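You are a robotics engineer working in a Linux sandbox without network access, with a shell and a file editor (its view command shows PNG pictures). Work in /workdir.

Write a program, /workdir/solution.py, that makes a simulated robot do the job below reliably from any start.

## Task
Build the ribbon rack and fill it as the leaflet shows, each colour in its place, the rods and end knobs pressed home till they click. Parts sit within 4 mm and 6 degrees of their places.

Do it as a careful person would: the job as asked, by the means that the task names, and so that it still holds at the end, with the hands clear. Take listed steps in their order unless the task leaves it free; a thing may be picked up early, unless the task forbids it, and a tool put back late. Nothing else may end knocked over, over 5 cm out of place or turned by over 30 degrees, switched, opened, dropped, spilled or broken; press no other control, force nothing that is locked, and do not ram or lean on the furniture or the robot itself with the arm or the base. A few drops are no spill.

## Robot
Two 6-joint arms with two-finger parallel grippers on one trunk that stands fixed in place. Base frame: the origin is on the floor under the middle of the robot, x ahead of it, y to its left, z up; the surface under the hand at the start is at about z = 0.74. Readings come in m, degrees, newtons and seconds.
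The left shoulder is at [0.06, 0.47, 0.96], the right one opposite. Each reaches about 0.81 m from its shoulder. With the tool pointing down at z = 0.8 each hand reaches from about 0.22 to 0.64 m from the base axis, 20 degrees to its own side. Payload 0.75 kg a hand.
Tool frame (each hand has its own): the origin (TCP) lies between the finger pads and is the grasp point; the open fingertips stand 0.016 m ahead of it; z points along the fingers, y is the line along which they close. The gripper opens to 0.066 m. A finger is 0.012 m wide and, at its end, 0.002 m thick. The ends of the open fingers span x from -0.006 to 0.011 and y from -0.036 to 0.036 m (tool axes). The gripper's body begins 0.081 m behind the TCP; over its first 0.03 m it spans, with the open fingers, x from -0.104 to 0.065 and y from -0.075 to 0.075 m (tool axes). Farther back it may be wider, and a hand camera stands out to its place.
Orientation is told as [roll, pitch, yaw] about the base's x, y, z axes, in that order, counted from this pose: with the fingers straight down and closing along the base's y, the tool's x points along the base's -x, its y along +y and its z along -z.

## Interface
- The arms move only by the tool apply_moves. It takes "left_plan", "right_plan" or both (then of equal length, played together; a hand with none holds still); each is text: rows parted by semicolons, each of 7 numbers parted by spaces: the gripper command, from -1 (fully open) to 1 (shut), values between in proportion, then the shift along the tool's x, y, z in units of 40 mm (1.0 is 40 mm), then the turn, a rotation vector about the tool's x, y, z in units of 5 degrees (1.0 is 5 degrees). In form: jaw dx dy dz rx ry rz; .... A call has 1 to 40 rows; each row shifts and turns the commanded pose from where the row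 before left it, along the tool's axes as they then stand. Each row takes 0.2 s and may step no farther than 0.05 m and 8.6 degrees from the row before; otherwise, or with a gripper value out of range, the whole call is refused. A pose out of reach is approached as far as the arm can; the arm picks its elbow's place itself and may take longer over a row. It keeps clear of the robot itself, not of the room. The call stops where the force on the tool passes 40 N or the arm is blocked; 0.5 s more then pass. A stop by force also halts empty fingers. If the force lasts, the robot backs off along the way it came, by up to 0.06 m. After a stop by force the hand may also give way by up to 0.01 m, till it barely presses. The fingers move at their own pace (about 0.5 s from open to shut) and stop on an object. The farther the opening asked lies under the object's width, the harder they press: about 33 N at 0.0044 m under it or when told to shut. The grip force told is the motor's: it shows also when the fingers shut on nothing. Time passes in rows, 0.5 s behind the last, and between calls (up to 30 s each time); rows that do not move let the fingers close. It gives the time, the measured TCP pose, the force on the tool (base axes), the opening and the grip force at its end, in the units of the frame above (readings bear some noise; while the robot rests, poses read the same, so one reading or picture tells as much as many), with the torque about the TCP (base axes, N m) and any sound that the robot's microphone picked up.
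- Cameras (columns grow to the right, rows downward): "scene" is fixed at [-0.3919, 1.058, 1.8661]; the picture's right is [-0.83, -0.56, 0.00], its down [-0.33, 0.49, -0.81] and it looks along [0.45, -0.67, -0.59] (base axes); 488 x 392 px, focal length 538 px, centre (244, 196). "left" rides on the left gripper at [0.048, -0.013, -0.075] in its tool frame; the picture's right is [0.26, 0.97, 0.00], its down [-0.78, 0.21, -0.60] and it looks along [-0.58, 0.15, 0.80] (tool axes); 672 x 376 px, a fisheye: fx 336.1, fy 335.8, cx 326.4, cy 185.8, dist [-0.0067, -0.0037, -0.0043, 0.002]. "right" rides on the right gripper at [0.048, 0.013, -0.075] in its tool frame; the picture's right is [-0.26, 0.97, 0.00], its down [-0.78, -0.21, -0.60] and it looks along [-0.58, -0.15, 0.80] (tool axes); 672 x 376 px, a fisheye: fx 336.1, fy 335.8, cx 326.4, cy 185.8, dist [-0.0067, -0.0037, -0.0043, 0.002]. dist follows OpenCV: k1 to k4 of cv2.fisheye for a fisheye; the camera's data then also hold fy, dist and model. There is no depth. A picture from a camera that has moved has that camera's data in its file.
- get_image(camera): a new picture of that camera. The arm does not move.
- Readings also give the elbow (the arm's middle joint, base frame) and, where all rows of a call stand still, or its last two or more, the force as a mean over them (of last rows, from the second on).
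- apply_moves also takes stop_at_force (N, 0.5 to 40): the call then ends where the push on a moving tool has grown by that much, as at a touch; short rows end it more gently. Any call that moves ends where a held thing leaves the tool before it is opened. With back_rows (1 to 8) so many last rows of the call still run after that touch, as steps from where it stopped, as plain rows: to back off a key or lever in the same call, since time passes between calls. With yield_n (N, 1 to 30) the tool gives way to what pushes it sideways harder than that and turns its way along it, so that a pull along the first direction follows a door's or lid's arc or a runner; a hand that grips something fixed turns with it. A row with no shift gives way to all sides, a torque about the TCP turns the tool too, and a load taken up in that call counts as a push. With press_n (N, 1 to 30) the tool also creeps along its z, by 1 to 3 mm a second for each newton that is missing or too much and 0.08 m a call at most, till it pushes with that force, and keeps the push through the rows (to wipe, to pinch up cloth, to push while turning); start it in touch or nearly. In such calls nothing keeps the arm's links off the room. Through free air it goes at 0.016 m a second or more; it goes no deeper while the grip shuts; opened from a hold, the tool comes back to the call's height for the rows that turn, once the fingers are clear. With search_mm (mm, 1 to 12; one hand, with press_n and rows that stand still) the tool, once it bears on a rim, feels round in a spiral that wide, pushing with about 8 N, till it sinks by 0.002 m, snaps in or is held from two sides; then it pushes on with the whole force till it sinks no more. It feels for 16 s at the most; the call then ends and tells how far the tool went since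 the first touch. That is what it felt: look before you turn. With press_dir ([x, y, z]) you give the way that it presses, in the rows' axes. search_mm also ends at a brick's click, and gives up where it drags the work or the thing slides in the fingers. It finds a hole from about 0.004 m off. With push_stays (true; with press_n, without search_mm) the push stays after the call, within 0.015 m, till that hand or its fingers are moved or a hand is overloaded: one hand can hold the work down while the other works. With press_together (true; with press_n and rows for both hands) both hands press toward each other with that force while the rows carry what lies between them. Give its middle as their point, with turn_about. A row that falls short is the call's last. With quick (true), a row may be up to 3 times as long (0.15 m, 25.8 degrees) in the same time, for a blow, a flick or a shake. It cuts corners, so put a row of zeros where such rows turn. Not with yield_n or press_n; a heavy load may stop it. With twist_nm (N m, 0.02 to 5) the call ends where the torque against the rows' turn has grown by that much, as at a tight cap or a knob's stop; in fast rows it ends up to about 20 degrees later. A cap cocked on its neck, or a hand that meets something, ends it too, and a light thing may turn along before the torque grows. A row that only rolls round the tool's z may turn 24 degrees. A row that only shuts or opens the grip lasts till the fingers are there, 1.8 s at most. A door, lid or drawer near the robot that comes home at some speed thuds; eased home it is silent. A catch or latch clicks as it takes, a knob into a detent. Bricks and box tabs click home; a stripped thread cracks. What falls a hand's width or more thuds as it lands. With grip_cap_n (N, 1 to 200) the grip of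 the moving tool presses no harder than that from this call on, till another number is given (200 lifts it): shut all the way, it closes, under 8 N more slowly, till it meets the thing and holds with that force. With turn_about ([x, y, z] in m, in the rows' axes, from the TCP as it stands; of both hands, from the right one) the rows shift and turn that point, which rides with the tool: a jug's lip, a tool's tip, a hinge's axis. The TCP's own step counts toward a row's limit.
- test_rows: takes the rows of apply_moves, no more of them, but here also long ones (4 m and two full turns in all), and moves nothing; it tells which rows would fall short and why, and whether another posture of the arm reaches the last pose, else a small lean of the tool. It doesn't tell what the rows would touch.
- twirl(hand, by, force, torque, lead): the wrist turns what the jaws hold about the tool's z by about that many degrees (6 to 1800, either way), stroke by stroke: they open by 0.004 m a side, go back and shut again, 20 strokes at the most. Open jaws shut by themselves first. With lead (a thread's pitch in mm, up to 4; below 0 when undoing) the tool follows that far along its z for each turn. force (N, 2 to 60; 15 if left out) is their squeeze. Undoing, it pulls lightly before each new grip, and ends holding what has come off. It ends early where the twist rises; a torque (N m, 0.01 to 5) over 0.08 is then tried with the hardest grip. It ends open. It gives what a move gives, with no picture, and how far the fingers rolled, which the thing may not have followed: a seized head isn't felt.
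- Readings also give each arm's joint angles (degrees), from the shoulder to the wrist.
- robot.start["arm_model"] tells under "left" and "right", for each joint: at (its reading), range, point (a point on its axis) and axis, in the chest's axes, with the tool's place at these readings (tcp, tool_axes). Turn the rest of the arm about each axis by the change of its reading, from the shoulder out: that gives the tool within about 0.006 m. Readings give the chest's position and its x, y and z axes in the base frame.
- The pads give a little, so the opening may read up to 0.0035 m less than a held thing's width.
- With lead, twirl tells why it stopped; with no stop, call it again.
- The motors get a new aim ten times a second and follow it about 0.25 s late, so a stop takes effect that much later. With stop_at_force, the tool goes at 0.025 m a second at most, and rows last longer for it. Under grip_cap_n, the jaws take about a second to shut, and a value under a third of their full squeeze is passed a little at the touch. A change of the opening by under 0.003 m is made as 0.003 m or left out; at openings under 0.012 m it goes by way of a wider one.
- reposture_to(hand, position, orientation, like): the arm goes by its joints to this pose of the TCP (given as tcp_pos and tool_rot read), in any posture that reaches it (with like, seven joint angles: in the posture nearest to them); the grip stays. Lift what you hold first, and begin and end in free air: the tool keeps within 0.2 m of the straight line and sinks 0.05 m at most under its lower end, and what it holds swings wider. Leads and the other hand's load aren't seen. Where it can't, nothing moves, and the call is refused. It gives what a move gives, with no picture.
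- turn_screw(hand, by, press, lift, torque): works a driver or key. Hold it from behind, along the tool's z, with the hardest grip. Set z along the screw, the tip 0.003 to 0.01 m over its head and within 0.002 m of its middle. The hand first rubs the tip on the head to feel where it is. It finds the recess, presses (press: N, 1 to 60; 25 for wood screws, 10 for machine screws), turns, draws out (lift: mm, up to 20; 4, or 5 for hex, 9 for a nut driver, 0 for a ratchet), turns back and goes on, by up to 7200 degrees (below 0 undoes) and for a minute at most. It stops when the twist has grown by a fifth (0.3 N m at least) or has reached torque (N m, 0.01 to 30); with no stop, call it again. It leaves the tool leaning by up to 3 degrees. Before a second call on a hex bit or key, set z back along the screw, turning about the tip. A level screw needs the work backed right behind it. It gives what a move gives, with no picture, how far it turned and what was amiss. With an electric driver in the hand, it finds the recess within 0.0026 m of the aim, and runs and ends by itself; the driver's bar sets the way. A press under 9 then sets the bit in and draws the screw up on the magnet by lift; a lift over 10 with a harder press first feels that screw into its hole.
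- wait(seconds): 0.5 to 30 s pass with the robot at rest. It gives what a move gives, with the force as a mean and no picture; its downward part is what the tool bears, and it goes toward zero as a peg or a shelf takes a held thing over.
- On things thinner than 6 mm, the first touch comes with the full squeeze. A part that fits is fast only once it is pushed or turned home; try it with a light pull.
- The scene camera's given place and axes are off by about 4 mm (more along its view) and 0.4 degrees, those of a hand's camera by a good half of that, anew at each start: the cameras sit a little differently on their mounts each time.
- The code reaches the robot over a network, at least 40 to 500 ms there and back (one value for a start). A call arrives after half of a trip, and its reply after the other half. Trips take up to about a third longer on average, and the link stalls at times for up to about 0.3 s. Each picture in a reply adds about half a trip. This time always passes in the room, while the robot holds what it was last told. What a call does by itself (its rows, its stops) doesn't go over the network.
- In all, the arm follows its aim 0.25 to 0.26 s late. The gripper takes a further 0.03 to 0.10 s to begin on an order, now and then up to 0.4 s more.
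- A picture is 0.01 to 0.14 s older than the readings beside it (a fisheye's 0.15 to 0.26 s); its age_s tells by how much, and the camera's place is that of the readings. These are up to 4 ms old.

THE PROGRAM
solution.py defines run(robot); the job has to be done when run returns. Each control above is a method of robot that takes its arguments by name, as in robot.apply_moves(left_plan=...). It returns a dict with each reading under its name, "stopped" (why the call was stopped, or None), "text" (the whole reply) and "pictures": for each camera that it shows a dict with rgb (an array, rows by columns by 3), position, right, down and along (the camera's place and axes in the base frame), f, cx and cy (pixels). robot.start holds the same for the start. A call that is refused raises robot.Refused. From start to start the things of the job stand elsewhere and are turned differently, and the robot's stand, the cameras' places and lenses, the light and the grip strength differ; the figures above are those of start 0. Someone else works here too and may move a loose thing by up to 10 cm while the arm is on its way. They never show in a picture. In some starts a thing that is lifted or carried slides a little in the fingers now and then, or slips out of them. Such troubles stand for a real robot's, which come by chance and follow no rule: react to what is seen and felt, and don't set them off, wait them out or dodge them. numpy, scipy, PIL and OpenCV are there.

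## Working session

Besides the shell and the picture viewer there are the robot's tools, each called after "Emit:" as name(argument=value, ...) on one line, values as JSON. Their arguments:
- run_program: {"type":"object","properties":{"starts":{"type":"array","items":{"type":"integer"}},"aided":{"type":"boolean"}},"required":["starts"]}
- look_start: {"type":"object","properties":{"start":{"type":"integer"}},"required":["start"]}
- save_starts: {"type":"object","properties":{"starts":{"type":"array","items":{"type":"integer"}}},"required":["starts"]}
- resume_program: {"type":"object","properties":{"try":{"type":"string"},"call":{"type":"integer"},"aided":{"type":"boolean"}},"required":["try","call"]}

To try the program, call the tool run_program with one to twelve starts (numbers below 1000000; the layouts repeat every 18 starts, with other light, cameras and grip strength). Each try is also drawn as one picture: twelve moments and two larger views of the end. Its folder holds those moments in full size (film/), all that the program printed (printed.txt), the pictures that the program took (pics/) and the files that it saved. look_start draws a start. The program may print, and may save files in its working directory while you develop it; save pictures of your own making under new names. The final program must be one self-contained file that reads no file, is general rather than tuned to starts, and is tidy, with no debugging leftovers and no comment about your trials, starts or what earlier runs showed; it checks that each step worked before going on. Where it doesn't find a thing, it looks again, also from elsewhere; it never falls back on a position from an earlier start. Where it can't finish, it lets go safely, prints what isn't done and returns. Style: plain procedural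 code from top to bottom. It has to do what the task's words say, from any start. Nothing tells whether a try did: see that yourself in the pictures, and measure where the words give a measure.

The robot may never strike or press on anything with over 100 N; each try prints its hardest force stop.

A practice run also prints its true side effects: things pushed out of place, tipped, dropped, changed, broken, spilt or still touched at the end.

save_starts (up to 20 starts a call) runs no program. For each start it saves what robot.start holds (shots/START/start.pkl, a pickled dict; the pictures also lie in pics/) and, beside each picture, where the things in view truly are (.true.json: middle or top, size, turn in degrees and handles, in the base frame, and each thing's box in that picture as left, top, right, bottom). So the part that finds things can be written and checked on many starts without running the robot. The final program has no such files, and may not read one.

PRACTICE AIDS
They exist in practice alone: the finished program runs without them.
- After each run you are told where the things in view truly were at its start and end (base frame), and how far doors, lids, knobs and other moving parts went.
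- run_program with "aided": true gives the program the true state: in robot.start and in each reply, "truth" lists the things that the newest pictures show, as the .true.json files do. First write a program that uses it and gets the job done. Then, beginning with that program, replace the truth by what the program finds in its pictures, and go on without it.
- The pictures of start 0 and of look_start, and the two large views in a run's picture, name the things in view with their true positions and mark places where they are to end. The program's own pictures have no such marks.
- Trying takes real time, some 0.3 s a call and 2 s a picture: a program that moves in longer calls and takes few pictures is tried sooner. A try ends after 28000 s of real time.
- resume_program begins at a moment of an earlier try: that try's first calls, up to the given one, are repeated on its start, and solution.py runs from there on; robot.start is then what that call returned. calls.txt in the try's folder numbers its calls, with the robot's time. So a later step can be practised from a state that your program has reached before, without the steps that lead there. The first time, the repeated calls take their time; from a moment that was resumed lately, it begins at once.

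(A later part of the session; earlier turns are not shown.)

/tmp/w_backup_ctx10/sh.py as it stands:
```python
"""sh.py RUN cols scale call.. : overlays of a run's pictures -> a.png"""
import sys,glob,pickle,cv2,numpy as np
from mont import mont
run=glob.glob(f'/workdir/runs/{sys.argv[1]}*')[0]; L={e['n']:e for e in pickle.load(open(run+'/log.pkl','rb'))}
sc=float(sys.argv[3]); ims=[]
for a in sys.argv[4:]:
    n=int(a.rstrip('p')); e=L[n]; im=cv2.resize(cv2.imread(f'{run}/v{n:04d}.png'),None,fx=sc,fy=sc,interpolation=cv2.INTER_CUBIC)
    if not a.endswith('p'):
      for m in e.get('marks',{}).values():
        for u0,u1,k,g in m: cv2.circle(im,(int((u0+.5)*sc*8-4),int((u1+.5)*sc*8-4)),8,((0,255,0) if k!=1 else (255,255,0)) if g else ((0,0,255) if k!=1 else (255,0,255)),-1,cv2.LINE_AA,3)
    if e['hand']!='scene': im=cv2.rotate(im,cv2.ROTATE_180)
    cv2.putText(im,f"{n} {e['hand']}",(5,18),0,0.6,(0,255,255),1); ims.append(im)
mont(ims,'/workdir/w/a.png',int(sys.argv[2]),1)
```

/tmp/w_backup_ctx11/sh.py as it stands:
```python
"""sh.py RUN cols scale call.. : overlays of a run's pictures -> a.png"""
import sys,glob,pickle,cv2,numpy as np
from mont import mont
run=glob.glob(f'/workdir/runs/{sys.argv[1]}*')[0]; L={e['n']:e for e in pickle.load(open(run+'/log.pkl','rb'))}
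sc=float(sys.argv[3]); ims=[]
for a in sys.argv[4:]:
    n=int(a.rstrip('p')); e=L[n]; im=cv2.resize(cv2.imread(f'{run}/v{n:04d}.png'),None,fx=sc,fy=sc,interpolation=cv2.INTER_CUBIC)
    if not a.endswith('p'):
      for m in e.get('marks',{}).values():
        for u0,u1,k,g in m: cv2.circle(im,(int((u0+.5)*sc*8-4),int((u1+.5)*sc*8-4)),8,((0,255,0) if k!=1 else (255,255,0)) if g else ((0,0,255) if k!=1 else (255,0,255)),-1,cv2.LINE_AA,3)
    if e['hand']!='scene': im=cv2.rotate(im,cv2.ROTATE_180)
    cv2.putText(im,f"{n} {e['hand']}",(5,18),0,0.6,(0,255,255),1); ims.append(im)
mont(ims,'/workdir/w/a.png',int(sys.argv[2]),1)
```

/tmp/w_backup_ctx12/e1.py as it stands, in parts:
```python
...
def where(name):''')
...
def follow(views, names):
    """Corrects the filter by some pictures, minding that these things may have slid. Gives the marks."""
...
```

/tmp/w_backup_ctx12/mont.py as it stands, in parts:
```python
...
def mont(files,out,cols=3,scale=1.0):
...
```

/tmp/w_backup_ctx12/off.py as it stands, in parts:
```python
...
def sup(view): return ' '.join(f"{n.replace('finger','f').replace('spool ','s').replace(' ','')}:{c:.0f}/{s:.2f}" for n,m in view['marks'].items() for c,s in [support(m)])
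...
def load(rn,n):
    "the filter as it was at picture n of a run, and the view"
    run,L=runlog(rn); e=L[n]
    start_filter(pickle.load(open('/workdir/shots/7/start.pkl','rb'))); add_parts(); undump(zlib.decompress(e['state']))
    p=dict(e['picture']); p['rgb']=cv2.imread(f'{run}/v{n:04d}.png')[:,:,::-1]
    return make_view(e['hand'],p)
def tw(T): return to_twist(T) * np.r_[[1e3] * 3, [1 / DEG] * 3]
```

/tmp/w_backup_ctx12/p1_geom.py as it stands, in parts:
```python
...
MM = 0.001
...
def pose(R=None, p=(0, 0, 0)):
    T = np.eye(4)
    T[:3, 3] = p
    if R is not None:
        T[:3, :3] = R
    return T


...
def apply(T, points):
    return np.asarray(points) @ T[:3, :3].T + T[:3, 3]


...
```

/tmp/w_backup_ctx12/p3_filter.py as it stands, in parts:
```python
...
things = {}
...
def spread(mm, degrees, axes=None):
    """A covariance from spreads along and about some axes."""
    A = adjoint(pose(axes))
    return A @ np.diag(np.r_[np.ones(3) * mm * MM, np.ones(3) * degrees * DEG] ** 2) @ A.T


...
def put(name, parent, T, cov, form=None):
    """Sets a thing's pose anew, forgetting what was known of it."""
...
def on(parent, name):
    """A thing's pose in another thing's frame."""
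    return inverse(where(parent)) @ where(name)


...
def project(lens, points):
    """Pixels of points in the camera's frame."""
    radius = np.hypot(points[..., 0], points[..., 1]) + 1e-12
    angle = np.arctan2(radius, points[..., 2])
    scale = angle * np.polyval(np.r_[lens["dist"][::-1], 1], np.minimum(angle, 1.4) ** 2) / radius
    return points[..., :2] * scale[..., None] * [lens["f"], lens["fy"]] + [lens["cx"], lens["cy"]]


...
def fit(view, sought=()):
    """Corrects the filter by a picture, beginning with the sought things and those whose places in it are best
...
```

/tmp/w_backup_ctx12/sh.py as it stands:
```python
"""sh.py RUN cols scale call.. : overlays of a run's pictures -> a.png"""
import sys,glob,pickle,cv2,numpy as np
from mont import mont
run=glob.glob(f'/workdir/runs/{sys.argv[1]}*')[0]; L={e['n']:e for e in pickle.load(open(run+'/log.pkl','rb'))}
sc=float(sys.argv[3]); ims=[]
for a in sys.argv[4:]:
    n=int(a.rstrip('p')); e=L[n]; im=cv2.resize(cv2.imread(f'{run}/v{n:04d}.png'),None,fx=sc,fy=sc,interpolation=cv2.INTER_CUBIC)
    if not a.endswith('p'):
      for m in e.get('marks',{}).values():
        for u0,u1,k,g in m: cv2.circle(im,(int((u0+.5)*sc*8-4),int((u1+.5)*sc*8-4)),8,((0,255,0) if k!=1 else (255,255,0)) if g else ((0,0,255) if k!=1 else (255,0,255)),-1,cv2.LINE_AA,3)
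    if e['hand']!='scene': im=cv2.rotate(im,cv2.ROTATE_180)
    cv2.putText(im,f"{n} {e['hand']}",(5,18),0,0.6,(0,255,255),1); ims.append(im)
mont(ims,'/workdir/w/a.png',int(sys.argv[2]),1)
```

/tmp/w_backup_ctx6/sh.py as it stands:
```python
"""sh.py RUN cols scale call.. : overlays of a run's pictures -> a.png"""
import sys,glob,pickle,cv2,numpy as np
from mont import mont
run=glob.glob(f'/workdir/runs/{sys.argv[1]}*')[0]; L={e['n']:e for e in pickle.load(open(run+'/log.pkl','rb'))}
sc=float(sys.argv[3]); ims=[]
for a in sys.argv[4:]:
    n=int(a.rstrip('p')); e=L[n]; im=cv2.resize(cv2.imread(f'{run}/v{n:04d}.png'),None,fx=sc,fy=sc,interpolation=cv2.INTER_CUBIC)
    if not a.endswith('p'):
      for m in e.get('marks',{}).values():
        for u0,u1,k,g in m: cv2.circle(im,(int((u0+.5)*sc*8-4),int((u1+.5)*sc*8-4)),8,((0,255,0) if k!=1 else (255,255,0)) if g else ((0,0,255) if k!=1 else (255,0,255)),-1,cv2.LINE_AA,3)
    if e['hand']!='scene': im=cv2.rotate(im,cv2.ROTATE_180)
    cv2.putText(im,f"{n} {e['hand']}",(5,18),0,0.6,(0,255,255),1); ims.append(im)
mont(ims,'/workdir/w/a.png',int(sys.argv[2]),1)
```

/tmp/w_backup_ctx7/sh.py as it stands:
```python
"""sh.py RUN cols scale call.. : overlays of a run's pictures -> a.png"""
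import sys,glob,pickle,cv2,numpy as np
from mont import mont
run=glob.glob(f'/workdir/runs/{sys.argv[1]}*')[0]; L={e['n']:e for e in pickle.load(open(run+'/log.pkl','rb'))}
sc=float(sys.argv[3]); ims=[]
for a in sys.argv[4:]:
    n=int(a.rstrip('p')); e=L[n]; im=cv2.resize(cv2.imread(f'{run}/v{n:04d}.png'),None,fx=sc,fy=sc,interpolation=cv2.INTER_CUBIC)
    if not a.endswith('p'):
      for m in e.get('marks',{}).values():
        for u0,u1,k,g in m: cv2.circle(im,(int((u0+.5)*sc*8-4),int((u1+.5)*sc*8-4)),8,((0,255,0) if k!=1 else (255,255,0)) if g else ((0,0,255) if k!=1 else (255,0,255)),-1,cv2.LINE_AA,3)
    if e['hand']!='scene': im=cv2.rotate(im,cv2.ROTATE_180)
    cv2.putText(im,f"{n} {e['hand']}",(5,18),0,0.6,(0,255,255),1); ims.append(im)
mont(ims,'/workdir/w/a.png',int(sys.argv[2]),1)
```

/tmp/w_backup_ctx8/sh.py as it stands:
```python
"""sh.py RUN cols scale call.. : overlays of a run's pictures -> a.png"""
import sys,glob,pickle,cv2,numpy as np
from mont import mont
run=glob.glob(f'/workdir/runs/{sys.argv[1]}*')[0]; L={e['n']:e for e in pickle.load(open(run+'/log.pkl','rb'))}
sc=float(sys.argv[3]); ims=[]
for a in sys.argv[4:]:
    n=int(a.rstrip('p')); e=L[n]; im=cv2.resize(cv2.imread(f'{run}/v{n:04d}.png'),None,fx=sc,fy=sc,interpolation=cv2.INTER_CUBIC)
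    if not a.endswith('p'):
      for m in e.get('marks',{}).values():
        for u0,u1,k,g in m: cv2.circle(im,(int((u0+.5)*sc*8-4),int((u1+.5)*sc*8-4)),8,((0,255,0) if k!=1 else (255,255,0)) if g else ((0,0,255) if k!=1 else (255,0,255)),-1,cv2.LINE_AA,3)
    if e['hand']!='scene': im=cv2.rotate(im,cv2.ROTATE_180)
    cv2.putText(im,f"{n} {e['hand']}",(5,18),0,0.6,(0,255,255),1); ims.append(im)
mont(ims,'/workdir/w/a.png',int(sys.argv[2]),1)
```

```bash
cd /workdir/w; cat p8_job.py
```

```text
# ---------------------------------------------------------------- looking round

def nearest_hand(point):
    """The hand that looks at a point best: an empty one, and the nearer."""
    return min(HANDS, key=lambda hand: np.linalg.norm(shoulder(hand) - point) + 0.3 * bool(held_by(hand)))


def view_of(point, distance, swung=0, hand=None):
    """Takes a picture of a point from above. Gives it unfitted."""
    hand = hand or nearest_hand(point)
    clear_way(hand, gaze(point, distance, bearing(hand, point) + swung, 35))
    T = plan_gaze(hand, point, distance, bearing(hand, point) + swung, 35)
    travel({hand: T}, {} if held_by(hand) else {hand: OPEN})
    return snap(hand)


def survey():
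    """Finds the mat, the tray and the base, and reads the spools' colours."""
    spots = {"left": np.array([0.45, 0.26, TABLE]), "right": np.array([0.45, -0.38, TABLE])}
    for number, (azimuth, slant) in enumerate(((0, 27), (-25, 35), (25, 35), (0, 15), (-45, 40), (45, 40))):
        if number >= 3 and not lost("mat") and not lost("tray") and all(things[name]["sure"] for name in SPOOLS):
            break
        travel({hand: gaze(spots[hand], 0.42, azimuth, slant) for hand in HANDS})
        for hand, name, middle in (("left", "mat", -0.1 * Y), ("right", "tray", 0 * Y)):
            view = snap(hand)
            if seen(follow([view], [name]), name, 0.7, 30) or find_holder(view, name, spots[hand] - middle, range(-30, 31, 5)):
                spots[hand] = apply(where(name), middle)
                if name == "tray":
                    read_colours(view)
    if lost("mat") or lost("tray"):
        raise Trouble("the mat or the tray is not in sight")
    world["middle"] = (apply(where("mat"), -0.0965 * Y) + where("tray")[:3, 3]) / 2
    put("stand", None, pose(None, world["middle"]), spread(0, 0))
    things["base"]["pose"] = pose(None, world["middle"])
    things["bar"]["pose"] = where("mat") @ shift(*BAR_HOME)
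    locate("base")
    compare_arms()
    locate("bar")


def compare_arms(mm=0):
    """Lets both hands find the base, which tells how the arms stand to each other, be it some mm otherwise
    than reckoned."""
    for hand, name in (("left", "mat"), ("right", "tray")):
        at = arms[hand]["at"]
        world["cov"][at, at][10:13, 10:13] += np.eye(3) * (mm * MM) ** 2
        unsettle(name, mm, 0)
    for hand in sorted(HANDS, key=lambda hand: hand != nearest_hand(where("base")[:3, 3])):
        for swung in (0, 25, -25):
            spot = where("base")[:3, 3]
            if find_holder(view_of(spot, 0.33, swung, hand), "base", spot, heading(where("base")) + np.arange(-10, 11, 5)):
                break


def recognise(view, name, spot):
    """Whether a picture shows a thing: where it was, in its holder that has been moved, or by itself."""
    carrier = root(name)
    follow([view], [name])
    if carrier in HOLDERS and (lost(name) or agreement(view["marks"], carrier)[1] < 0.7 or carrier not in view["marks"]):
        bare = carrier == "base" and family("base") == ["base"]
        yaws = range(0, 180, 6) if bare else heading(where(carrier)) + np.arange(-45, 46, 5)
        if not find_holder(view, carrier, spot + where(carrier)[:3, 3] - where(name)[:3, 3], yaws):
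            return False
    followed = not lost(name) and seen(view["marks"], name, 0.7, 10)
    if name in HOLDERS or (followed and carrier in HOLDERS):
        return True
    found = find_loose(view, name, spot, followed)
    if found and name in KNOBS:
        tell_ends(view, name)
    return found


def locate(name, aside=0):
    """Finds a thing: looks where it last was, from several sides, and then all over the table. All views are
    swung aside by some degrees."""
    last = where(name)[:3, 3]
    last = np.array([np.clip(last[0], 0.3, 0.62), last[1], min(last[2], TABLE + 0.03)])
    others = sorted((world["middle"] + [x, y, 0] for x in (-0.08, 0.1) for y in (-0.5, -0.3, -0.1, 0.1, 0.3, 0.5)),
                    key=lambda spot: np.linalg.norm(spot - last))
    big = name in HOLDERS or name == "upright"
    for spot, swung in [(last, 0), (last, 40), (last, -40)] + [(spot, 0) for spot in others]:
        if not recognise(view_of(spot, 0.38 if big else 0.3, swung + aside), name, spot):
            continue
        spot = where(name)[:3, 3]
        for swung in (-30, 30):
            if (recognise(view_of(spot, 0.33 if big else 0.2, swung + aside), name, spot)
                    and np.linalg.norm(where(name)[:3, 3] - spot) < 0.02):
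                return
    raise Trouble(f"the {name} is not in sight")


# ---------------------------------------------------------------- placing the base
# The base is drawn over the table, till both arms reach all of the rack.

BRIDGE = BASE_SIZE[1] - SLOT_Y - SLOT_HALF
DRAG, DRAG_RADIUS = 8.0, 0.09      # the base's friction in N, and its lever about the middle
PINCH_TWIST = 27                   # by so many degrees the fingers turn on the base before it turns with them


def rack_ease(B):
    """How easily the arms reach the farthest places of a rack whose base lies at B, and the nearest past the slab."""
    needs = [("left", [tool_pose((0.026, 0.075, 0.09), 0, lean) for lean in (15, 30, 45)])]
    for x, z in ((-0.058, 0.045), (0.087, 0.115)):
        needs.append(("left", [tool_pose((x, 0.097, z), yaw, lean) for yaw in (-60, -75, -90) for lean in (45, 55)]))
        needs.append(("right", [pose(turn(Y, -roll), (x, 0.046, z)) @ tool_pose((0, 0, 0), 90, 22) for roll in (0, 20, 40)]))
    nearest = apply(B, np.array([BAR_X, BAR_Y - BAR_LEGS, 0]) * MM)[0] / MM
    return min([nearest - 230] + [max(ease(hand, B @ T) for T in poses) for hand, poses in needs])


def level_pose(x, y, yaw):
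    return pose(turn(Z, yaw), [x, y, TABLE + BASE_SIZE[2] * MM])


def slide_path(corners):
    """Poses of the base, close together, along a line through some (x, y, yaw)."""
    path = []
    for a, b in zip(corners, corners[1:]):
        count = int(max(np.hypot(*np.subtract(b, a)[:2]) / 0.01, abs(b[2] - a[2]) / 5)) + 1
        path += [level_pose(*values) for values in np.linspace(a, b, count + 1)[1:]]
    return path


def plan_slide():
    """The way to a pose of the base at which the rack is in easy reach."""
    B, middle = where("base"), world["middle"]
    here = np.array([B[0, 3], B[1, 3], heading(B)])
    points = skin(things["base"]["shape"])
    points = points[(points[:, 2] < -0.015) & (abs(points[:, :2]) > [0.115, 0.105]).any(1)]
    around = obstacles("base", family("left") + family("right"))

    def room(T):
        return clearance(apply(moved(T, Z * 0.002), points), around, 0.02, 0)

    goals = [(x, y, yaw) for x in middle[0] + np.arange(-0.085, 0.021, 0.015) for y in middle[1] + np.arange(-0.07, 0.071, 0.01)
             for yaw in range(-20, 21, 10)]
    worths = [min(rack_ease(level_pose(*goal)), 32) - 40 * np.hypot(*(goal - here)[:2]) - abs(goal[2]) / 10
              - abs(wrap(goal[2] - here[2])) / 20 - 1500 * max(0, 0.014 - room(level_pose(*goal))) for goal in goals]
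    goal = np.array(goals[int(np.argmax(worths))])
    if 60 < here[2] - goal[2] or here[2] - goal[2] < -130:
        here[2] = here[2] % 360
    ways = [[here, goal]]
    ways += [[here, (x, y, here[2]), (x, y, goal[2]), goal] for x in middle[0] - np.array([0.03, 0.06])
             for y in middle[1] + np.arange(-0.03, 0.031, 0.01)]
    paths = [slide_path(corners) for corners in ways]
    return max(paths, key=lambda path: min(0.012, *map(room, path[2:] + path[-1:])) - len(path) * 2e-4)


def bridge_grips():
    """The ways to pinch the strip between the base's slot and its edge."""
    middle = (SLOT_Y + SLOT_HALF + BASE_SIZE[1]) / 2
    return [style((SLOT_X + x, middle, -8), yaw, lean, 8, BRIDGE, abs(lean - 25) / 100 + abs(x) / 150, play=7)
            for lean in (-20, 0, 15, 30, 45) for yaw in (0, 180) for x in (0, -25, 25)]


def drag_to(hand, goal):
    """Draws the base a short way, leading by the force and the torque that its friction takes."""
    B, G = where("base"), on("base", hand)
    twist = to_twist(inverse(B) @ goal)
    drag = unit([twist[0], twist[1], twist[5] * DRAG_RADIUS]) * DRAG
    push_with(hand, B[:3, :2] @ drag[:2], B[:3, 3], Z * drag[2] * DRAG_RADIUS)
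    arms[hand]["weight"] = 2
    hand_over("base", hand)
    try:
        drive({hand: [T @ G for T in line(B, goal, 6, 2.5)]}, rest=1, free=False)
    finally:
        push_with(hand)
        things["base"].update(parent=None, pose=where("base"))
    if not find_pinched(hand) or apart(where("base"), goal)[0] > 0.05:
        raise Trouble("the base has not followed the hand")
    log("   drag", tw(on("base", hand)).round(1), "short", tw(inverse(where("base")) @ goal).round(1), "base", tw(where("base")).round(1), "T", world["reply"][hand + "_wrist_torque"], "gap %.1f" % (arms[hand]["gap"] / MM))


def find_pinched(hand):
    """Looks how the base has turned between the fingers."""
    B, pinch = where("base"), on("base", hand)[:3, 3]
    turned = [B @ pose(turn(Z, angle), pinch) @ pose(None, -pinch) for angle in (0, -7, 7, -14, 14)]
    things["base"]["lost"], view = True, snap(hand)
    try_poses(view, "base", [level_pose(*T[:2, 3], heading(T)) for T in turned], level(3, 3, 0.5, 0.5))
    return seen(view["marks"], "base", 0.65, 40)


def release_base(hand, way):
    """Turns the fingers square to the slot again, so that they cannot jam in it, and takes them out."""
    arms[hand]["weight"] = 0
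    reset_aim(hand, arms[hand]["aim"], 1.5)
    for _ in range(3):
        G = pose(way["grasp"][:3, :3], on("base", hand)[:3, 3])
        drive({hand: line(where(hand), where("base") @ G, 6, 4)}, free=False)
        if arms[hand]["gap"] < way["width"] + MM:
            break
        find_pinched(hand)
    log("   release", tw(on("base", hand)).round(1), "gap %.1f" % (arms[hand]["gap"] / MM))
    grip(hand, max(way["opening"], arms[hand]["gap"] + 4 * MM))
    move(hand, where(hand) @ shift(0, 0, -45), 8)
    put("base", None, level_pose(*where("base")[:2, 3], heading(where("base"))), spread([2, 2, 0.1], [0.05, 0.05, 1]))


def slide_base(path):
    """Draws the base along as much of a path as one hand can follow."""
    options, around = [], obstacles("base", family("left") + family("right"))
    yawed = np.cumsum([wrap(heading(B) - heading(A)) for A, B in zip([where("base")] + path, path)])
    for hand in HANDS:
        for way in bridge_grips():
            G, points = way["grasp"], hand_points(hand, way["opening"])
            tools = [B @ pose(turn(Z, np.clip(yaw, -PINCH_TWIST, PINCH_TWIST)) @ G[:3, :3], G[:3, 3]) for B, yaw in zip(path, yawed)]
            eases = np.minimum.accumulate([min(ease(hand, where("base") @ G @ shift(0, 0, -back)) for back in (0, 30))]
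                                          + [min(ease(hand, T), ease(hand, B @ G)) for B, T in zip(path, tools)])
            count = 0
            while count < len(path) and eases[count + 1] > 8 and clearance(apply(tools[count], points), around) > 4 * MM:
                count += 1
            options.append((count + min(eases[count], 20) / 5 - 4 * way["cost"], count, hand, way))
    _, count, hand, way = max(options, key=lambda option: option[0])
    if count < 1:
        raise Trouble("no hand reaches the base's slot")
    log("   slide", hand, count, "of", len(path), tw(way["grasp"]).round())
    make_room(OTHER[hand])
    travel({hand: raised(hand, where("base") @ way["grasp"], TABLE + 0.1)}, {hand: way["opening"]})
    for back in (28, 0):
        unsettle("base", 2, 1)
        marks = look(hand, ["base"])
        if not seen(marks, "base", 0.7, 30, [OUTLINE]) or not seen(marks, "base", 0.15, 30, [HOLLOW]):
            raise Trouble("the base is not where it was")
        move(hand, where("base") @ way["grasp"] @ shift(0, 0, -back), 15 if back else 6)
    try:
        grip(hand, 0, 4)
        if abs(arms[hand]["gap"] - way["width"] + MM) > 3 * MM:
            raise Trouble("the base is not between the fingers")
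        for last in list(range(4, count - 1, 5)) + [count - 1]:
            drag_to(hand, path[last])
    finally:
        release_base(hand, way)
    for name in HOLDERS:
        unsettle(name, 3, 1)
    look(hand, ["base"])


def place_base():
    for attempt in range(8):
        if rack_ease(where("base")) > (22 if attempt < 3 else 14) and abs(heading(where("base"))) < 30:
            return
        try:
            slide_base(plan_slide())
        except Trouble as trouble:
            print(f"base: {trouble}")
            locate("base")
    raise Trouble("the base would not come within reach")
```

```bash
cd /workdir/w; python3 sh.py 033_start304 2 1.3 449 451 459p 461 463p 481 ; cat ../runs/033_start304/printed.txt | tail -5; ls ../runs/033_start304 | grep -v "^v0\|state"
```

```text
knob 1: the knob 1 is not where it was
knob 1: the knob 1 is not where it was
Given up: the knob 1 would not go in.
Not done: knob 1, knob 2, knob 3, bar
calls 531 real 1153
calls.txt
film
film.png
log.pkl
log.txt
pics
printed.txt
solution.py
```

View /workdir/w/a.png

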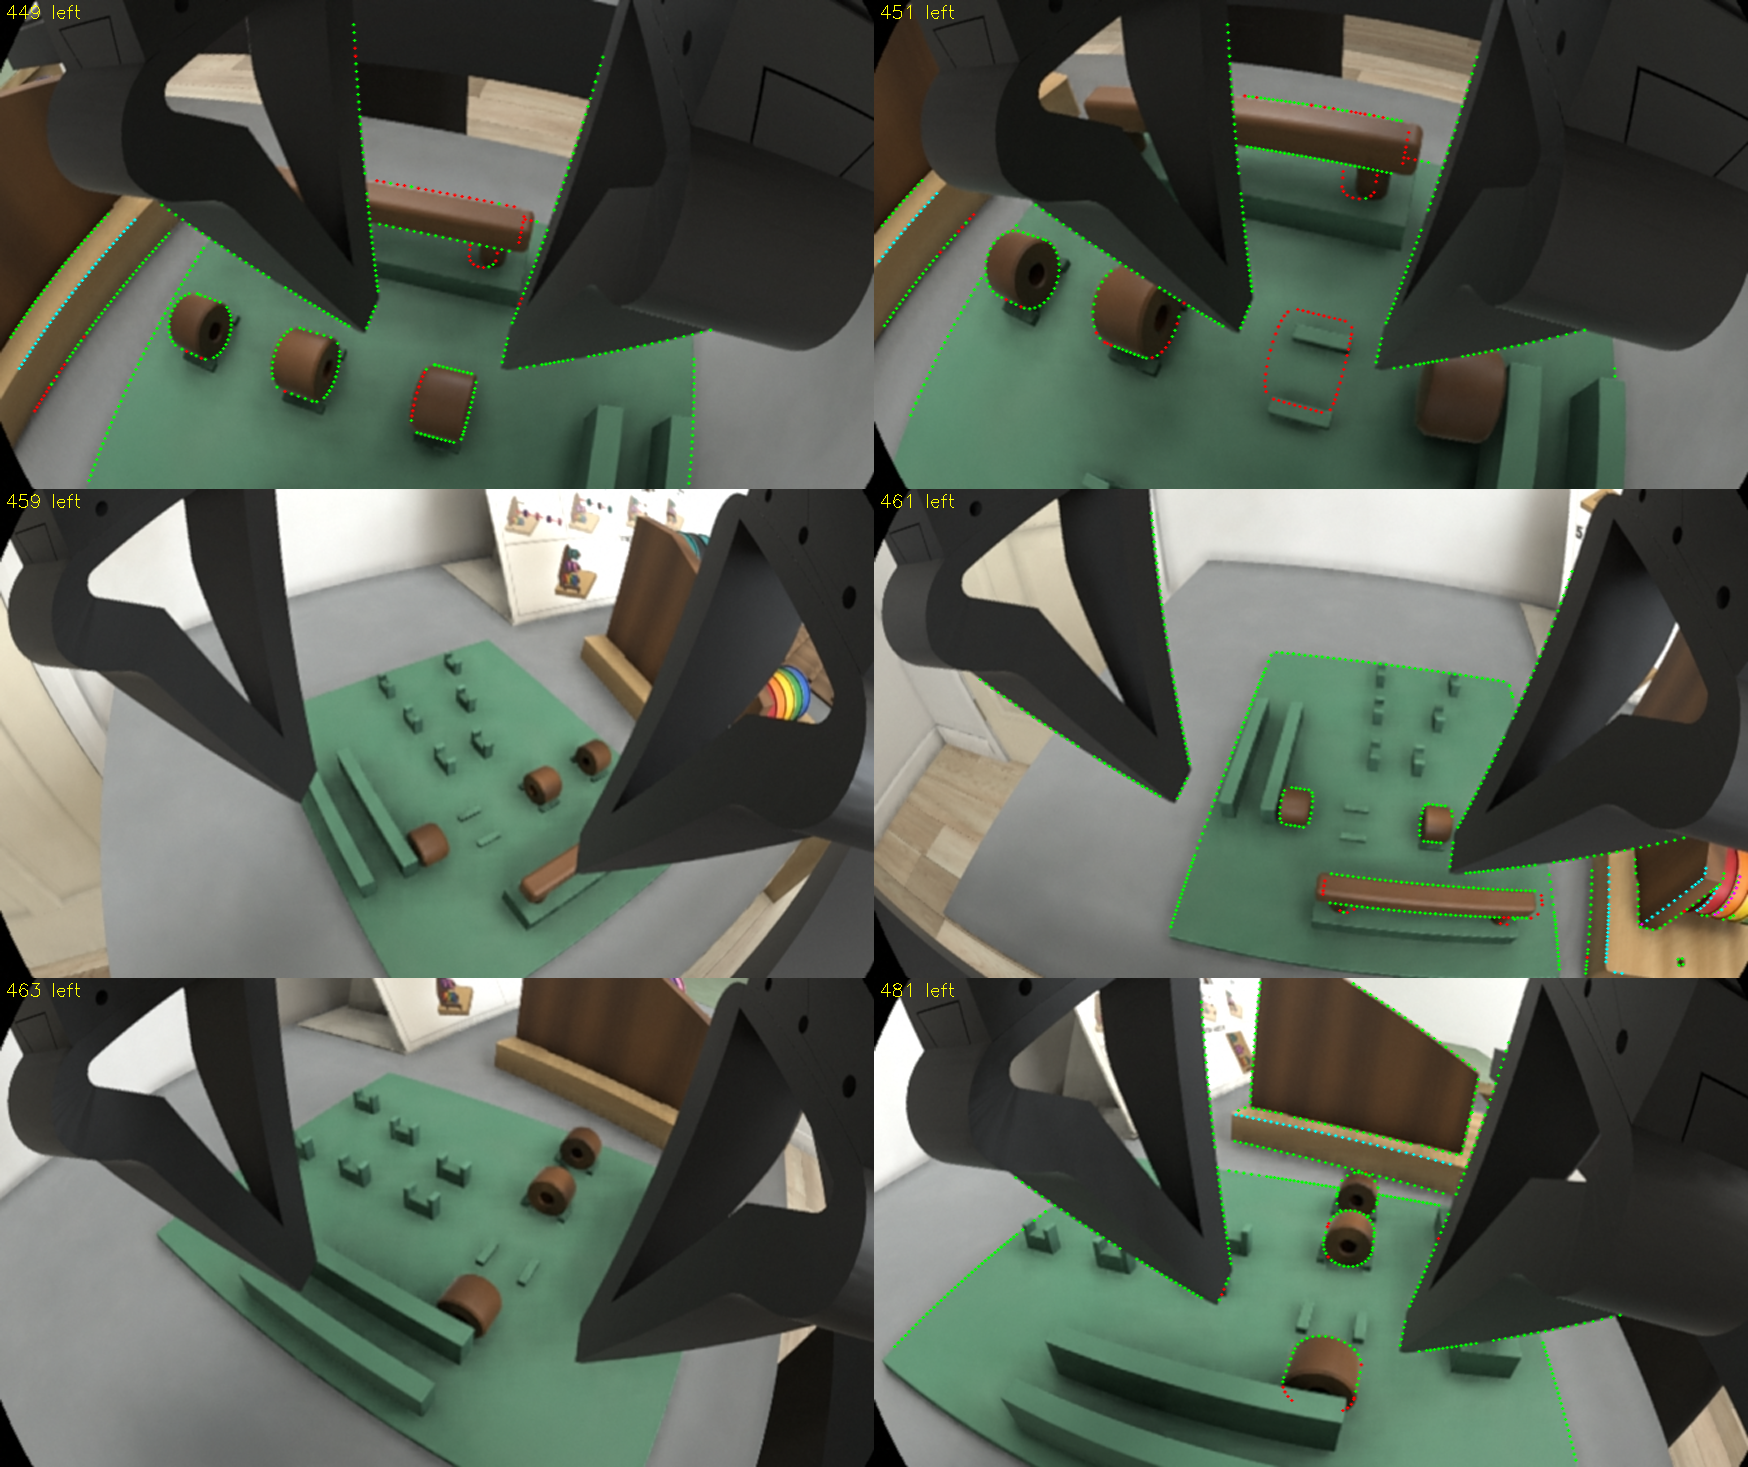

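```bash
cd /workdir/w; cat p2_shapes.py | sed -n 1,194p
```

```text
# ---------------------------------------------------------------- shapes (given in mm)
# The rack's frame lies in the middle of the base's top: x along the slot toward the upright's tall end,
# y along the rods toward the upright. Every part has these axes when it is in its place.

OUTLINE, CREASE, HOLLOW = 0, 1, 2      # an edge shows only against the background, always, or as a dark hole's rim
FAINT = 3                              # an outline in front of something of the same colour


def edge_points(points, along, face_a, face_b, kind, spacing):
    count = len(points)
    index = np.arange(count) - count // 2
    rank = np.where(index == 0, 16, np.minimum(index & -index, 16))
    columns = [points * MM] + [np.broadcast_to(v, (count, 3)) for v in (along, face_a, face_b)]
    return np.column_stack(columns + [np.full(count, kind), rank * spacing * MM, np.zeros(count)])


def straight_edge(a, b, face_a, face_b, kind, margin=2.0):
    length = np.linalg.norm(np.subtract(b, a))
    steps = np.arange(margin, length - margin + 0.01, 1.5)
    steps += (length - margin - steps[-1]) / 2
    along = unit(np.subtract(b, a))
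    return edge_points(a + steps[:, None] * along, along, face_a, face_b, kind, 1.5)


def round_edge(centre, face, radius, kind):
    count = 16 if radius < 6 else 32 if radius < 15 else 96
    angles = np.arange(count)[:, None] * 2 * np.pi / count
    across = unit(np.cross(face, [0.3, 0.5, 0.8]))
    out = across * np.cos(angles) + np.cross(face, across) * np.sin(angles)
    wall = -out if kind == HOLLOW else out
    return edge_points(centre + radius * out, np.cross(face, out), face, wall, kind, 2 * np.pi * radius / count)


def prism(outline, axis, low, high, kinds=(OUTLINE, CREASE, OUTLINE), margin=2.0):
    """A convex outline drawn out along an axis. kinds: those of the low, high and side edges, or None."""
    outline = np.array(outline, float)
    runs = np.roll(outline, -1, 0) - outline
    normals = np.insert([unit([v, -u]) for u, v in runs], axis, 0, axis=1)
    up = np.eye(3)[axis]
    lows, highs = np.insert(outline, axis, low, axis=1), np.insert(outline, axis, high, axis=1)
    edges = []
    for i, normal in enumerate(normals):
        j = (i + 1) % len(normals)
        for kind, a, b, face in zip(kinds, (lows[i], highs[i], lows[j]), (lows[j], highs[j], highs[j]),
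                                    (-up, up, normals[j])):
            if kind is not None:
                edges.append(straight_edge(a, b, normal, face, kind, margin))
    corners = np.vstack([lows, highs]) * MM
    planes = np.vstack([normals, -up, up])
    return {"corners": corners, "planes": planes, "offsets": (corners @ planes.T).max(0), "edges": edges}


def block(xs, ys, zs, kinds=(None, None, None), margin=2.0):
    return prism([(xs[0], ys[0]), (xs[1], ys[0]), (xs[1], ys[1]), (xs[0], ys[1])], 2, *zs, kinds, margin)


def drum(centre, axis, low, high, radius, rims=(None, None), sides=True):
    """A cylinder. rims: the kinds of its low and high rims, or None."""
    centre = np.array(centre, float)
    ends = [centre + axis * low, centre + axis * high]
    edges = [round_edge(end, face, radius, kind) for end, face, kind in zip(ends, (-axis, axis), rims)
             if kind is not None]
    corners = np.vstack([round_edge(end, axis, radius, CREASE)[::1 if radius < 6 else 2 if radius < 15 else 4, :3]
                         for end in ends])
    return {"corners": corners, "start": ends[0] * MM, "axis": axis, "length": (high - low) * MM,
            "radius": radius * MM, "sides": sides, "edges": edges}


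def hull(corners):
    """The convex body round some corners."""
    corners = np.array(corners, float) * MM
    planes = np.unique(ConvexHull(corners).equations.round(6), axis=0)
    return {"corners": corners, "planes": planes[:, :3], "offsets": -planes[:, 3], "edges": []}


def shape(colour, solids, marks=(), rounding=0):
    """marks: edges that belong to no solid; rounding: the radius of the first solid's edges."""
    for solid in solids:
        solid["centre"] = (solid["corners"].min(0) + solid["corners"].max(0)) / 2
        solid["reach"] = np.linalg.norm(solid["corners"] - solid["centre"], axis=1).max() * 1.02
    for rows in solids[0]["edges"]:
        rows[:, 14] = rounding * MM
    edges = [rows for solid in solids for rows in solid["edges"]] + list(marks)
    return {"colour": colour, "solids": solids, "edges": np.vstack(edges + [np.zeros((0, 15))])}


SLOT_X, SLOT_Y, SLOT_HALF = 15.4, 74.75, 9.1
BASE_SIZE, FEET = (120, 110, 28), 2.5
BAR_X, BAR_Y, BAR_LEGS = -105.0, -9.9, 50.0
BAR_SHOULDER, BAR_FOOT = 21.0, 33.0
UPRIGHT_HALF, TENON = 8.85, 22.3
ROD_HOLES = [(-72.0, 42.0), (0.0, 76.9), (72.0, 111.7)]
ROD_ENDS = [111.0, 92.7, 74.3]
PEG, COLLAR, TIP = 12.0, 7.5, 9.8
SPOOL_WIDTH, SPOOL_RADIUS = 18.0, 28.0
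KNOB_HALF, KNOB_RADIUS = 9.0, 12.95


def base_shape():
    x, y, height = BASE_SIZE
    rim = np.array([(-45.9, 64.7, 0), (74.0, 64.7, 0), (74.0, 84.6, 0), (-45.9, 84.6, 0)])
    marks = [straight_edge(rim[i], rim[(i + 1) % 4], Z, wall, HOLLOW) for i, wall in enumerate((Y, -X, -Y, X))]
    marks += [round_edge([BAR_X, BAR_Y + s * BAR_LEGS, -0.5], Z, 3.2, HOLLOW) for s in (-1, 1)]
    return shape("beech", [block((-x, x), (-y, y), (FEET - height, 0), (OUTLINE, CREASE, None), 6)], marks)


def upright_shape():
    plate = prism([(-99.7, 0), (99.7, 0), (99.7, 141.2), (50.7, 141.2), (-99.7, 69.6)], 1, -UPRIGHT_HALF, UPRIGHT_HALF,
                  (CREASE, CREASE, OUTLINE))
    plate["edges"] = [rows[(rows[:, 2] > 0) | (abs(rows[:, 0]) > 61 * MM)] for rows in plate["edges"]]
    tenon = block((-59.8, 59.8), (-UPRIGHT_HALF, UPRIGHT_HALF), (-TENON, 0), (OUTLINE, None, OUTLINE))
    holes = [round_edge([x, -UPRIGHT_HALF, z], -Y, 5.0, HOLLOW) for x, z in ROD_HOLES]
    return shape("walnut", [plate, tenon], holes)


def rod_shape(end):
    return shape("beech", [drum((0, 0, 0), Y, 0, PEG, 5.0, (None, OUTLINE)),
                           drum((0, 0, 0), Y, -COLLAR, 0, 10.95, (CREASE, CREASE)),
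                           drum((0, 0, 0), Y, TIP - end, -COLLAR, 6.0, (OUTLINE, None)),
                           drum((0, 0, 0), Y, -end, TIP - end, 3.95, (CREASE, None))])


def knob_shape():
    return shape("walnut", [drum((0, 0, 0), Y, -KNOB_HALF, KNOB_HALF, KNOB_RADIUS, (OUTLINE, OUTLINE))],
                 [round_edge([0, KNOB_HALF, 0], Y, 4.15, HOLLOW)], 2.1)


def spool_shape(colour):
    half = SPOOL_WIDTH / 2
    return shape(colour, [drum((0, 0, 0), Y, -half, half, SPOOL_RADIUS, (CREASE, CREASE), False)],
                 [round_edge([0, s * half, 0], s * Y, 7.9, HOLLOW) for s in (-1, 1)])


def bar_shape():
    beam = block((-6.9, 6.9), (-63.8, 63.8), (-7.1, 7.1), (OUTLINE, OUTLINE, OUTLINE), 3)
    legs = [drum((0, s * BAR_LEGS, 0), Z, -BAR_SHOULDER, -7, 5.9, (OUTLINE, None)) for s in (-1, 1)]
    pegs = [drum((0, s * BAR_LEGS, 0), Z, 0.5 - BAR_FOOT, -BAR_SHOULDER, 2.9, (OUTLINE, None)) for s in (-1, 1)]
    return shape("walnut", [beam] + legs + pegs, rounding=2.8)


ROD_HOMES = [(119.7 - 52.1 * k, -66.3, 22.3) for k in range(3)]
KNOB_HOMES = [(-45.3, -75.9 - 55.2 * k, 19.4) for k in range(3)]
BAR_HOME = (-112.3, -121.3, 41.0)


def mat_shape():
    cradles = [block((x - 10.5, x + 10.5), (y - s - 3.5, y - s + 3.5), (6, 20))
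               for (x, y, _), end in zip(ROD_HOMES, ROD_ENDS) for s in (17, end - 19)]
    cradles += [block((x - 14, x + 14), (y - 7, y + 7), (6, 10)) for x, y, _ in KNOB_HOMES]
    return shape("felt", [block((-150, 150), (-221.5, 28.5), (0, 6), (None, OUTLINE, None), 4),
                          block((-56, 56), (-16, 16), (6, 24.5)), block((-127, -99), (-184, -58), (6, 18.5))] + cradles)


def tray_shape():
    rails = [block((x + s * 23 - 3.5, x + s * 23 + 3.5), (-112, 112), (6, 13)) for x in (-98, 0, 98) for s in (-1, 1)]
    return shape("plywood", [block((-150, 150), (-120, 120), (1.1, 6), (OUTLINE, OUTLINE, None), 4)] + rails)


def stand_shape():
    """The room that the leaflet's stand takes, from the middle between the mat and the tray."""
    return shape(None, [hull([(x, y, z) for x, z in ((165, 0), (400, 0), (400, 330), (350, 330)) for y in (-250, 250)])])


def slab_shape():
    """The slab on which the robot's arms stand."""
    return shape(None, [block((-250, 185), (-600, 600), (770, 831))])


FINGER_OUTLINE = [[(9.5, 0, 15.7), (-1.4, 0, 15.7), (-11.7, 2.9, -12), (-23.3, 6.1, -45)],
                  [(8.4, 2.4, 15.5), (13.1, 12.5, -8), (18.6, 24.1, -35)]]
FINGER_BODY = [[(9.5, 0, 15.7), (-1.4, 0, 15.7), (8.4, 2.4, 15.7), (-1, 2.4, 15.7), (13.1, 12.5, -8), (-10, 12.5, -8),
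                (19.5, 25, -37), (-21, 25, -37), (19.5, 5, -37), (-21, 5, -37)],
               [(x, y, z) for x, z in ((19.5, -37), (26.5, -43), (28, -52), (22, -85), (-25, -85), (-31, -50),
                                       (-21, -37)) for y in (5.5, 28)]]


def finger_shape(side, outlined):
    """A finger with its inner face at y = 0; outlined: with the edges that the hand's own camera sees."""
    mirror = np.array([1, side, 1])
    marks = []
    for line in FINGER_OUTLINE if outlined else []:
        line = np.array(line) * mirror
        for a, b in zip(line, line[1:]):
            out = np.cross(b - a, a - [48, 0, -75])
            out = unit(out) * np.sign(out @ (a - mirror * [5, 6, -10]))
            marks.append(straight_edge(a, b, out, out, CREASE))
    return shape("finger", [hull(np.array(corners) * mirror) for corners in FINGER_BODY], marks)


def hand_shape():
    return shape("finger", [block((-40, 30), (-75, 75), (-125, -81)), block((-110, -30), (-24, 24), (-135, -81)),
                            block((25, 65), (-25, 25), (-100, -72)), drum((0, 0, 0), Z, -230, -125, 36, sides=False)])
```

```bash
cd /workdir/w; awk '/done spool 12/{f=1} f' ../runs/033_start304/log.txt | grep -E "knob" | sed -E 's/ (mat|base|up|bar|tray|rod[0-9]|s[0-9]+|knob[23]):[0-9]+\/[0-9.]+//g' | cut -c1-200 | tail -32
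```

```text
step left knob 1 merit 0.54 G [  2. -13.   6. -74.  96.  77.] q [ 35.  25. 120.  20.  27.  87.]
  #465 l see knob1:32/0.53
TROUBLE knob 1 the knob 1 is not where it was
  #477 l see knob1:19/0.58
  #477 l see try knob 1 5 [359. 218. 759.  -4.   0.  -4.] knob1:22/1.00
  #479 l see knob1:30/0.77
  #479 l see try knob 1 5 [360. 219. 759.   0.   0. 160.] knob1:34/0.56
step left knob 1 merit 0.48 G [ -0.   5.  12. 116. 116. -21.] q [  28.   26.  121.   47.   31. -105.]
  #481 l see knob1:34/0.71
TROUBLE knob 1 the knob 1 is not where it was
  #493 l see knob1:22/0.82
  #493 l see try knob 1 5 [360. 218. 756. -89.  -3.  -3.] knob1:19/0.68
  #495 l see knob1:31/0.81
  #495 l see try knob 1 5 [359. 218. 757.  91.   1.  -1.] knob1:32/0.72
step left knob 1 merit 0.44 G [  0.   5. -12.  16. -16.  89.] q [ 46.  35. 100. -13.  58. 143.]
  #497 l see knob1:42/0.88
TROUBLE knob 1 the knob 1 is not where it was
  #509 l see knob1:22/0.77
  #509 l see try knob 1 5 [358. 220. 755.  90.   0.   0.] knob1:22/0.59
  #511 l see knob1:36/0.67
  #511 l see try knob 1 5 [361. 218. 756.  93.  -7.   7.] knob1:33/0.73
step left knob 1 merit 0.55 G [  2. -13.   6. -74.  96.  77.] q [ 34.  25. 120.  22.  27.  84.]
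  #513 l see knob1:34/0.32
TROUBLE knob 1 the knob 1 is not where it was
  #525 l see knob1:18/0.44
  #525 l see try knob 1 5 [360. 218. 759.  -4.   0.  -4.] knob1:23/1.00
  #527 l see knob1:30/0.87
  #527 l see try knob 1 5 [361. 221. 755.  90.   0.   0.] knob1:32/0.50
step left knob 1 merit 0.44 G [ -0.   5.  12. 116. 116. -21.] q [  28.   26.  121.   47.   30. -104.]
  #529 l see knob1:34/0.79
TROUBLE knob 1 the knob 1 is not where it was
GIVEN UP the knob 1 would not go in
```

```bash
cd /workdir/w; cat > t53.py <<'E'
from off import *
rn=sys.argv[1]; ims=[]
for n in map(int,sys.argv[2:]):
    v=load(rn,n); things['knob 1']['lost']=False
    put('knob 1',None,pose(None,[0.359,0.2185,0.759]),spread([2,2,.3],[1,1,4]))
    follow([v],['mat']); fit(v,['knob 1']); print(n,tw(where('knob 1')).round(1),tw(on('mat','knob 1')).round(1),sup(v))
    sc=5; im=cv2.resize(np.clip(v['image'][:,:,::-1]*1.5,0,255).astype(np.uint8),None,fx=sc,fy=sc,interpolation=cv2.INTER_CUBIC)
    for u0,u1,k,g in v['marks']['knob 1']: cv2.circle(im,(int((u0+.5)*sc),int((u1+.5)*sc)),2,(0,255,0) if g else (0,0,255),-1)
    C=on(v['hand']+' eye','mat')
    for a,b in [((x,y,24.5),(x,y,6)) for x in (-56,56) for y in(-16,16)]+[((-56,y,z),(56,y,z)) for y in (-16,16) for z in (6,24.5)]+[((x,-16,24.5),(x,16,24.5)) for x in (-56,56)]:
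        P=project(v['lens'],apply(C,np.linspace(a,b,20)*MM)); cv2.polylines(im,[((P+.5)*sc).astype(np.int32)],False,(0,255,255),1)
    c=(project(v['lens'],on(v['hand']+' eye','knob 1')[:3,3])*sc).astype(int); im=np.pad(im,((400,400),(400,400),(0,0)))[c[1]+130:c[1]+670,c[0]+100:c[0]+700]
    ims.append(cv2.rotate(im,cv2.ROTATE_180))
mont(ims,'a.png',3,1)
E
python3 t53.py 033_start304 459 461 463 465 481 497
```

```text
459 [359.8 219.1 759.    0.2   0.    2.3] [-45.1 -34.9  19.    0.2  -0.1  -0.6] leftf-1:77/1.00 leftf1:77/1.00 mat:64/0.92 base:26/0.96 bar:24/0.54 upright:40/1.00 knob1:21/0.95 knob2:22/1.00 knob3:18/1.00
461 [359.2 219.3 759.   -0.7   0.    0.1] [-45.9 -34.4  19.   -0.7  -0.   -2.7] leftf-1:77/1.00 leftf1:77/1.00 mat:120/1.00 base:25/1.00 bar:96/0.85 upright:24/1.00 knob1:22/1.00 knob2:19/1.00 s6:12/0.92 s11:4/1.00
463 [359.  218.5 759.    0.    0.    0. ] [-46.3 -35.5  19.    0.   -0.1  -2.8] leftf-1:77/1.00 leftf1:77/1.00 mat:77/1.00 base:52/1.00 upright:19/1.00 knob1:36/0.64 knob2:28/0.96 knob3:22/1.00
465 [359.3 219.5 759.   -0.7   0.    3. ] [-45.9 -34.4  18.9  -0.7  -0.    0.1] leftf-1:75/0.97 leftf1:77/1.00 mat:87/1.00 knob1:45/0.82
481 [359.3 219.5 758.9   0.7   0.    3.3] [-45.8 -34.5  18.8   0.7  -0.1   0.5] leftf-1:75/0.99 leftf1:77/0.97 mat:105/1.00 base:55/0.98 upright:66/1.00 knob1:33/0.82 knob2:38/0.92 knob3:19/1.00
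497 [359.5 220.5 759.3  -0.5   0.    3. ] [-45.5 -33.4  19.2  -0.5  -0.    0.2] leftf-1:75/0.96 leftf1:77/0.90 mat:48/0.96 bar:72/0.82 knob1:40/0.82
```

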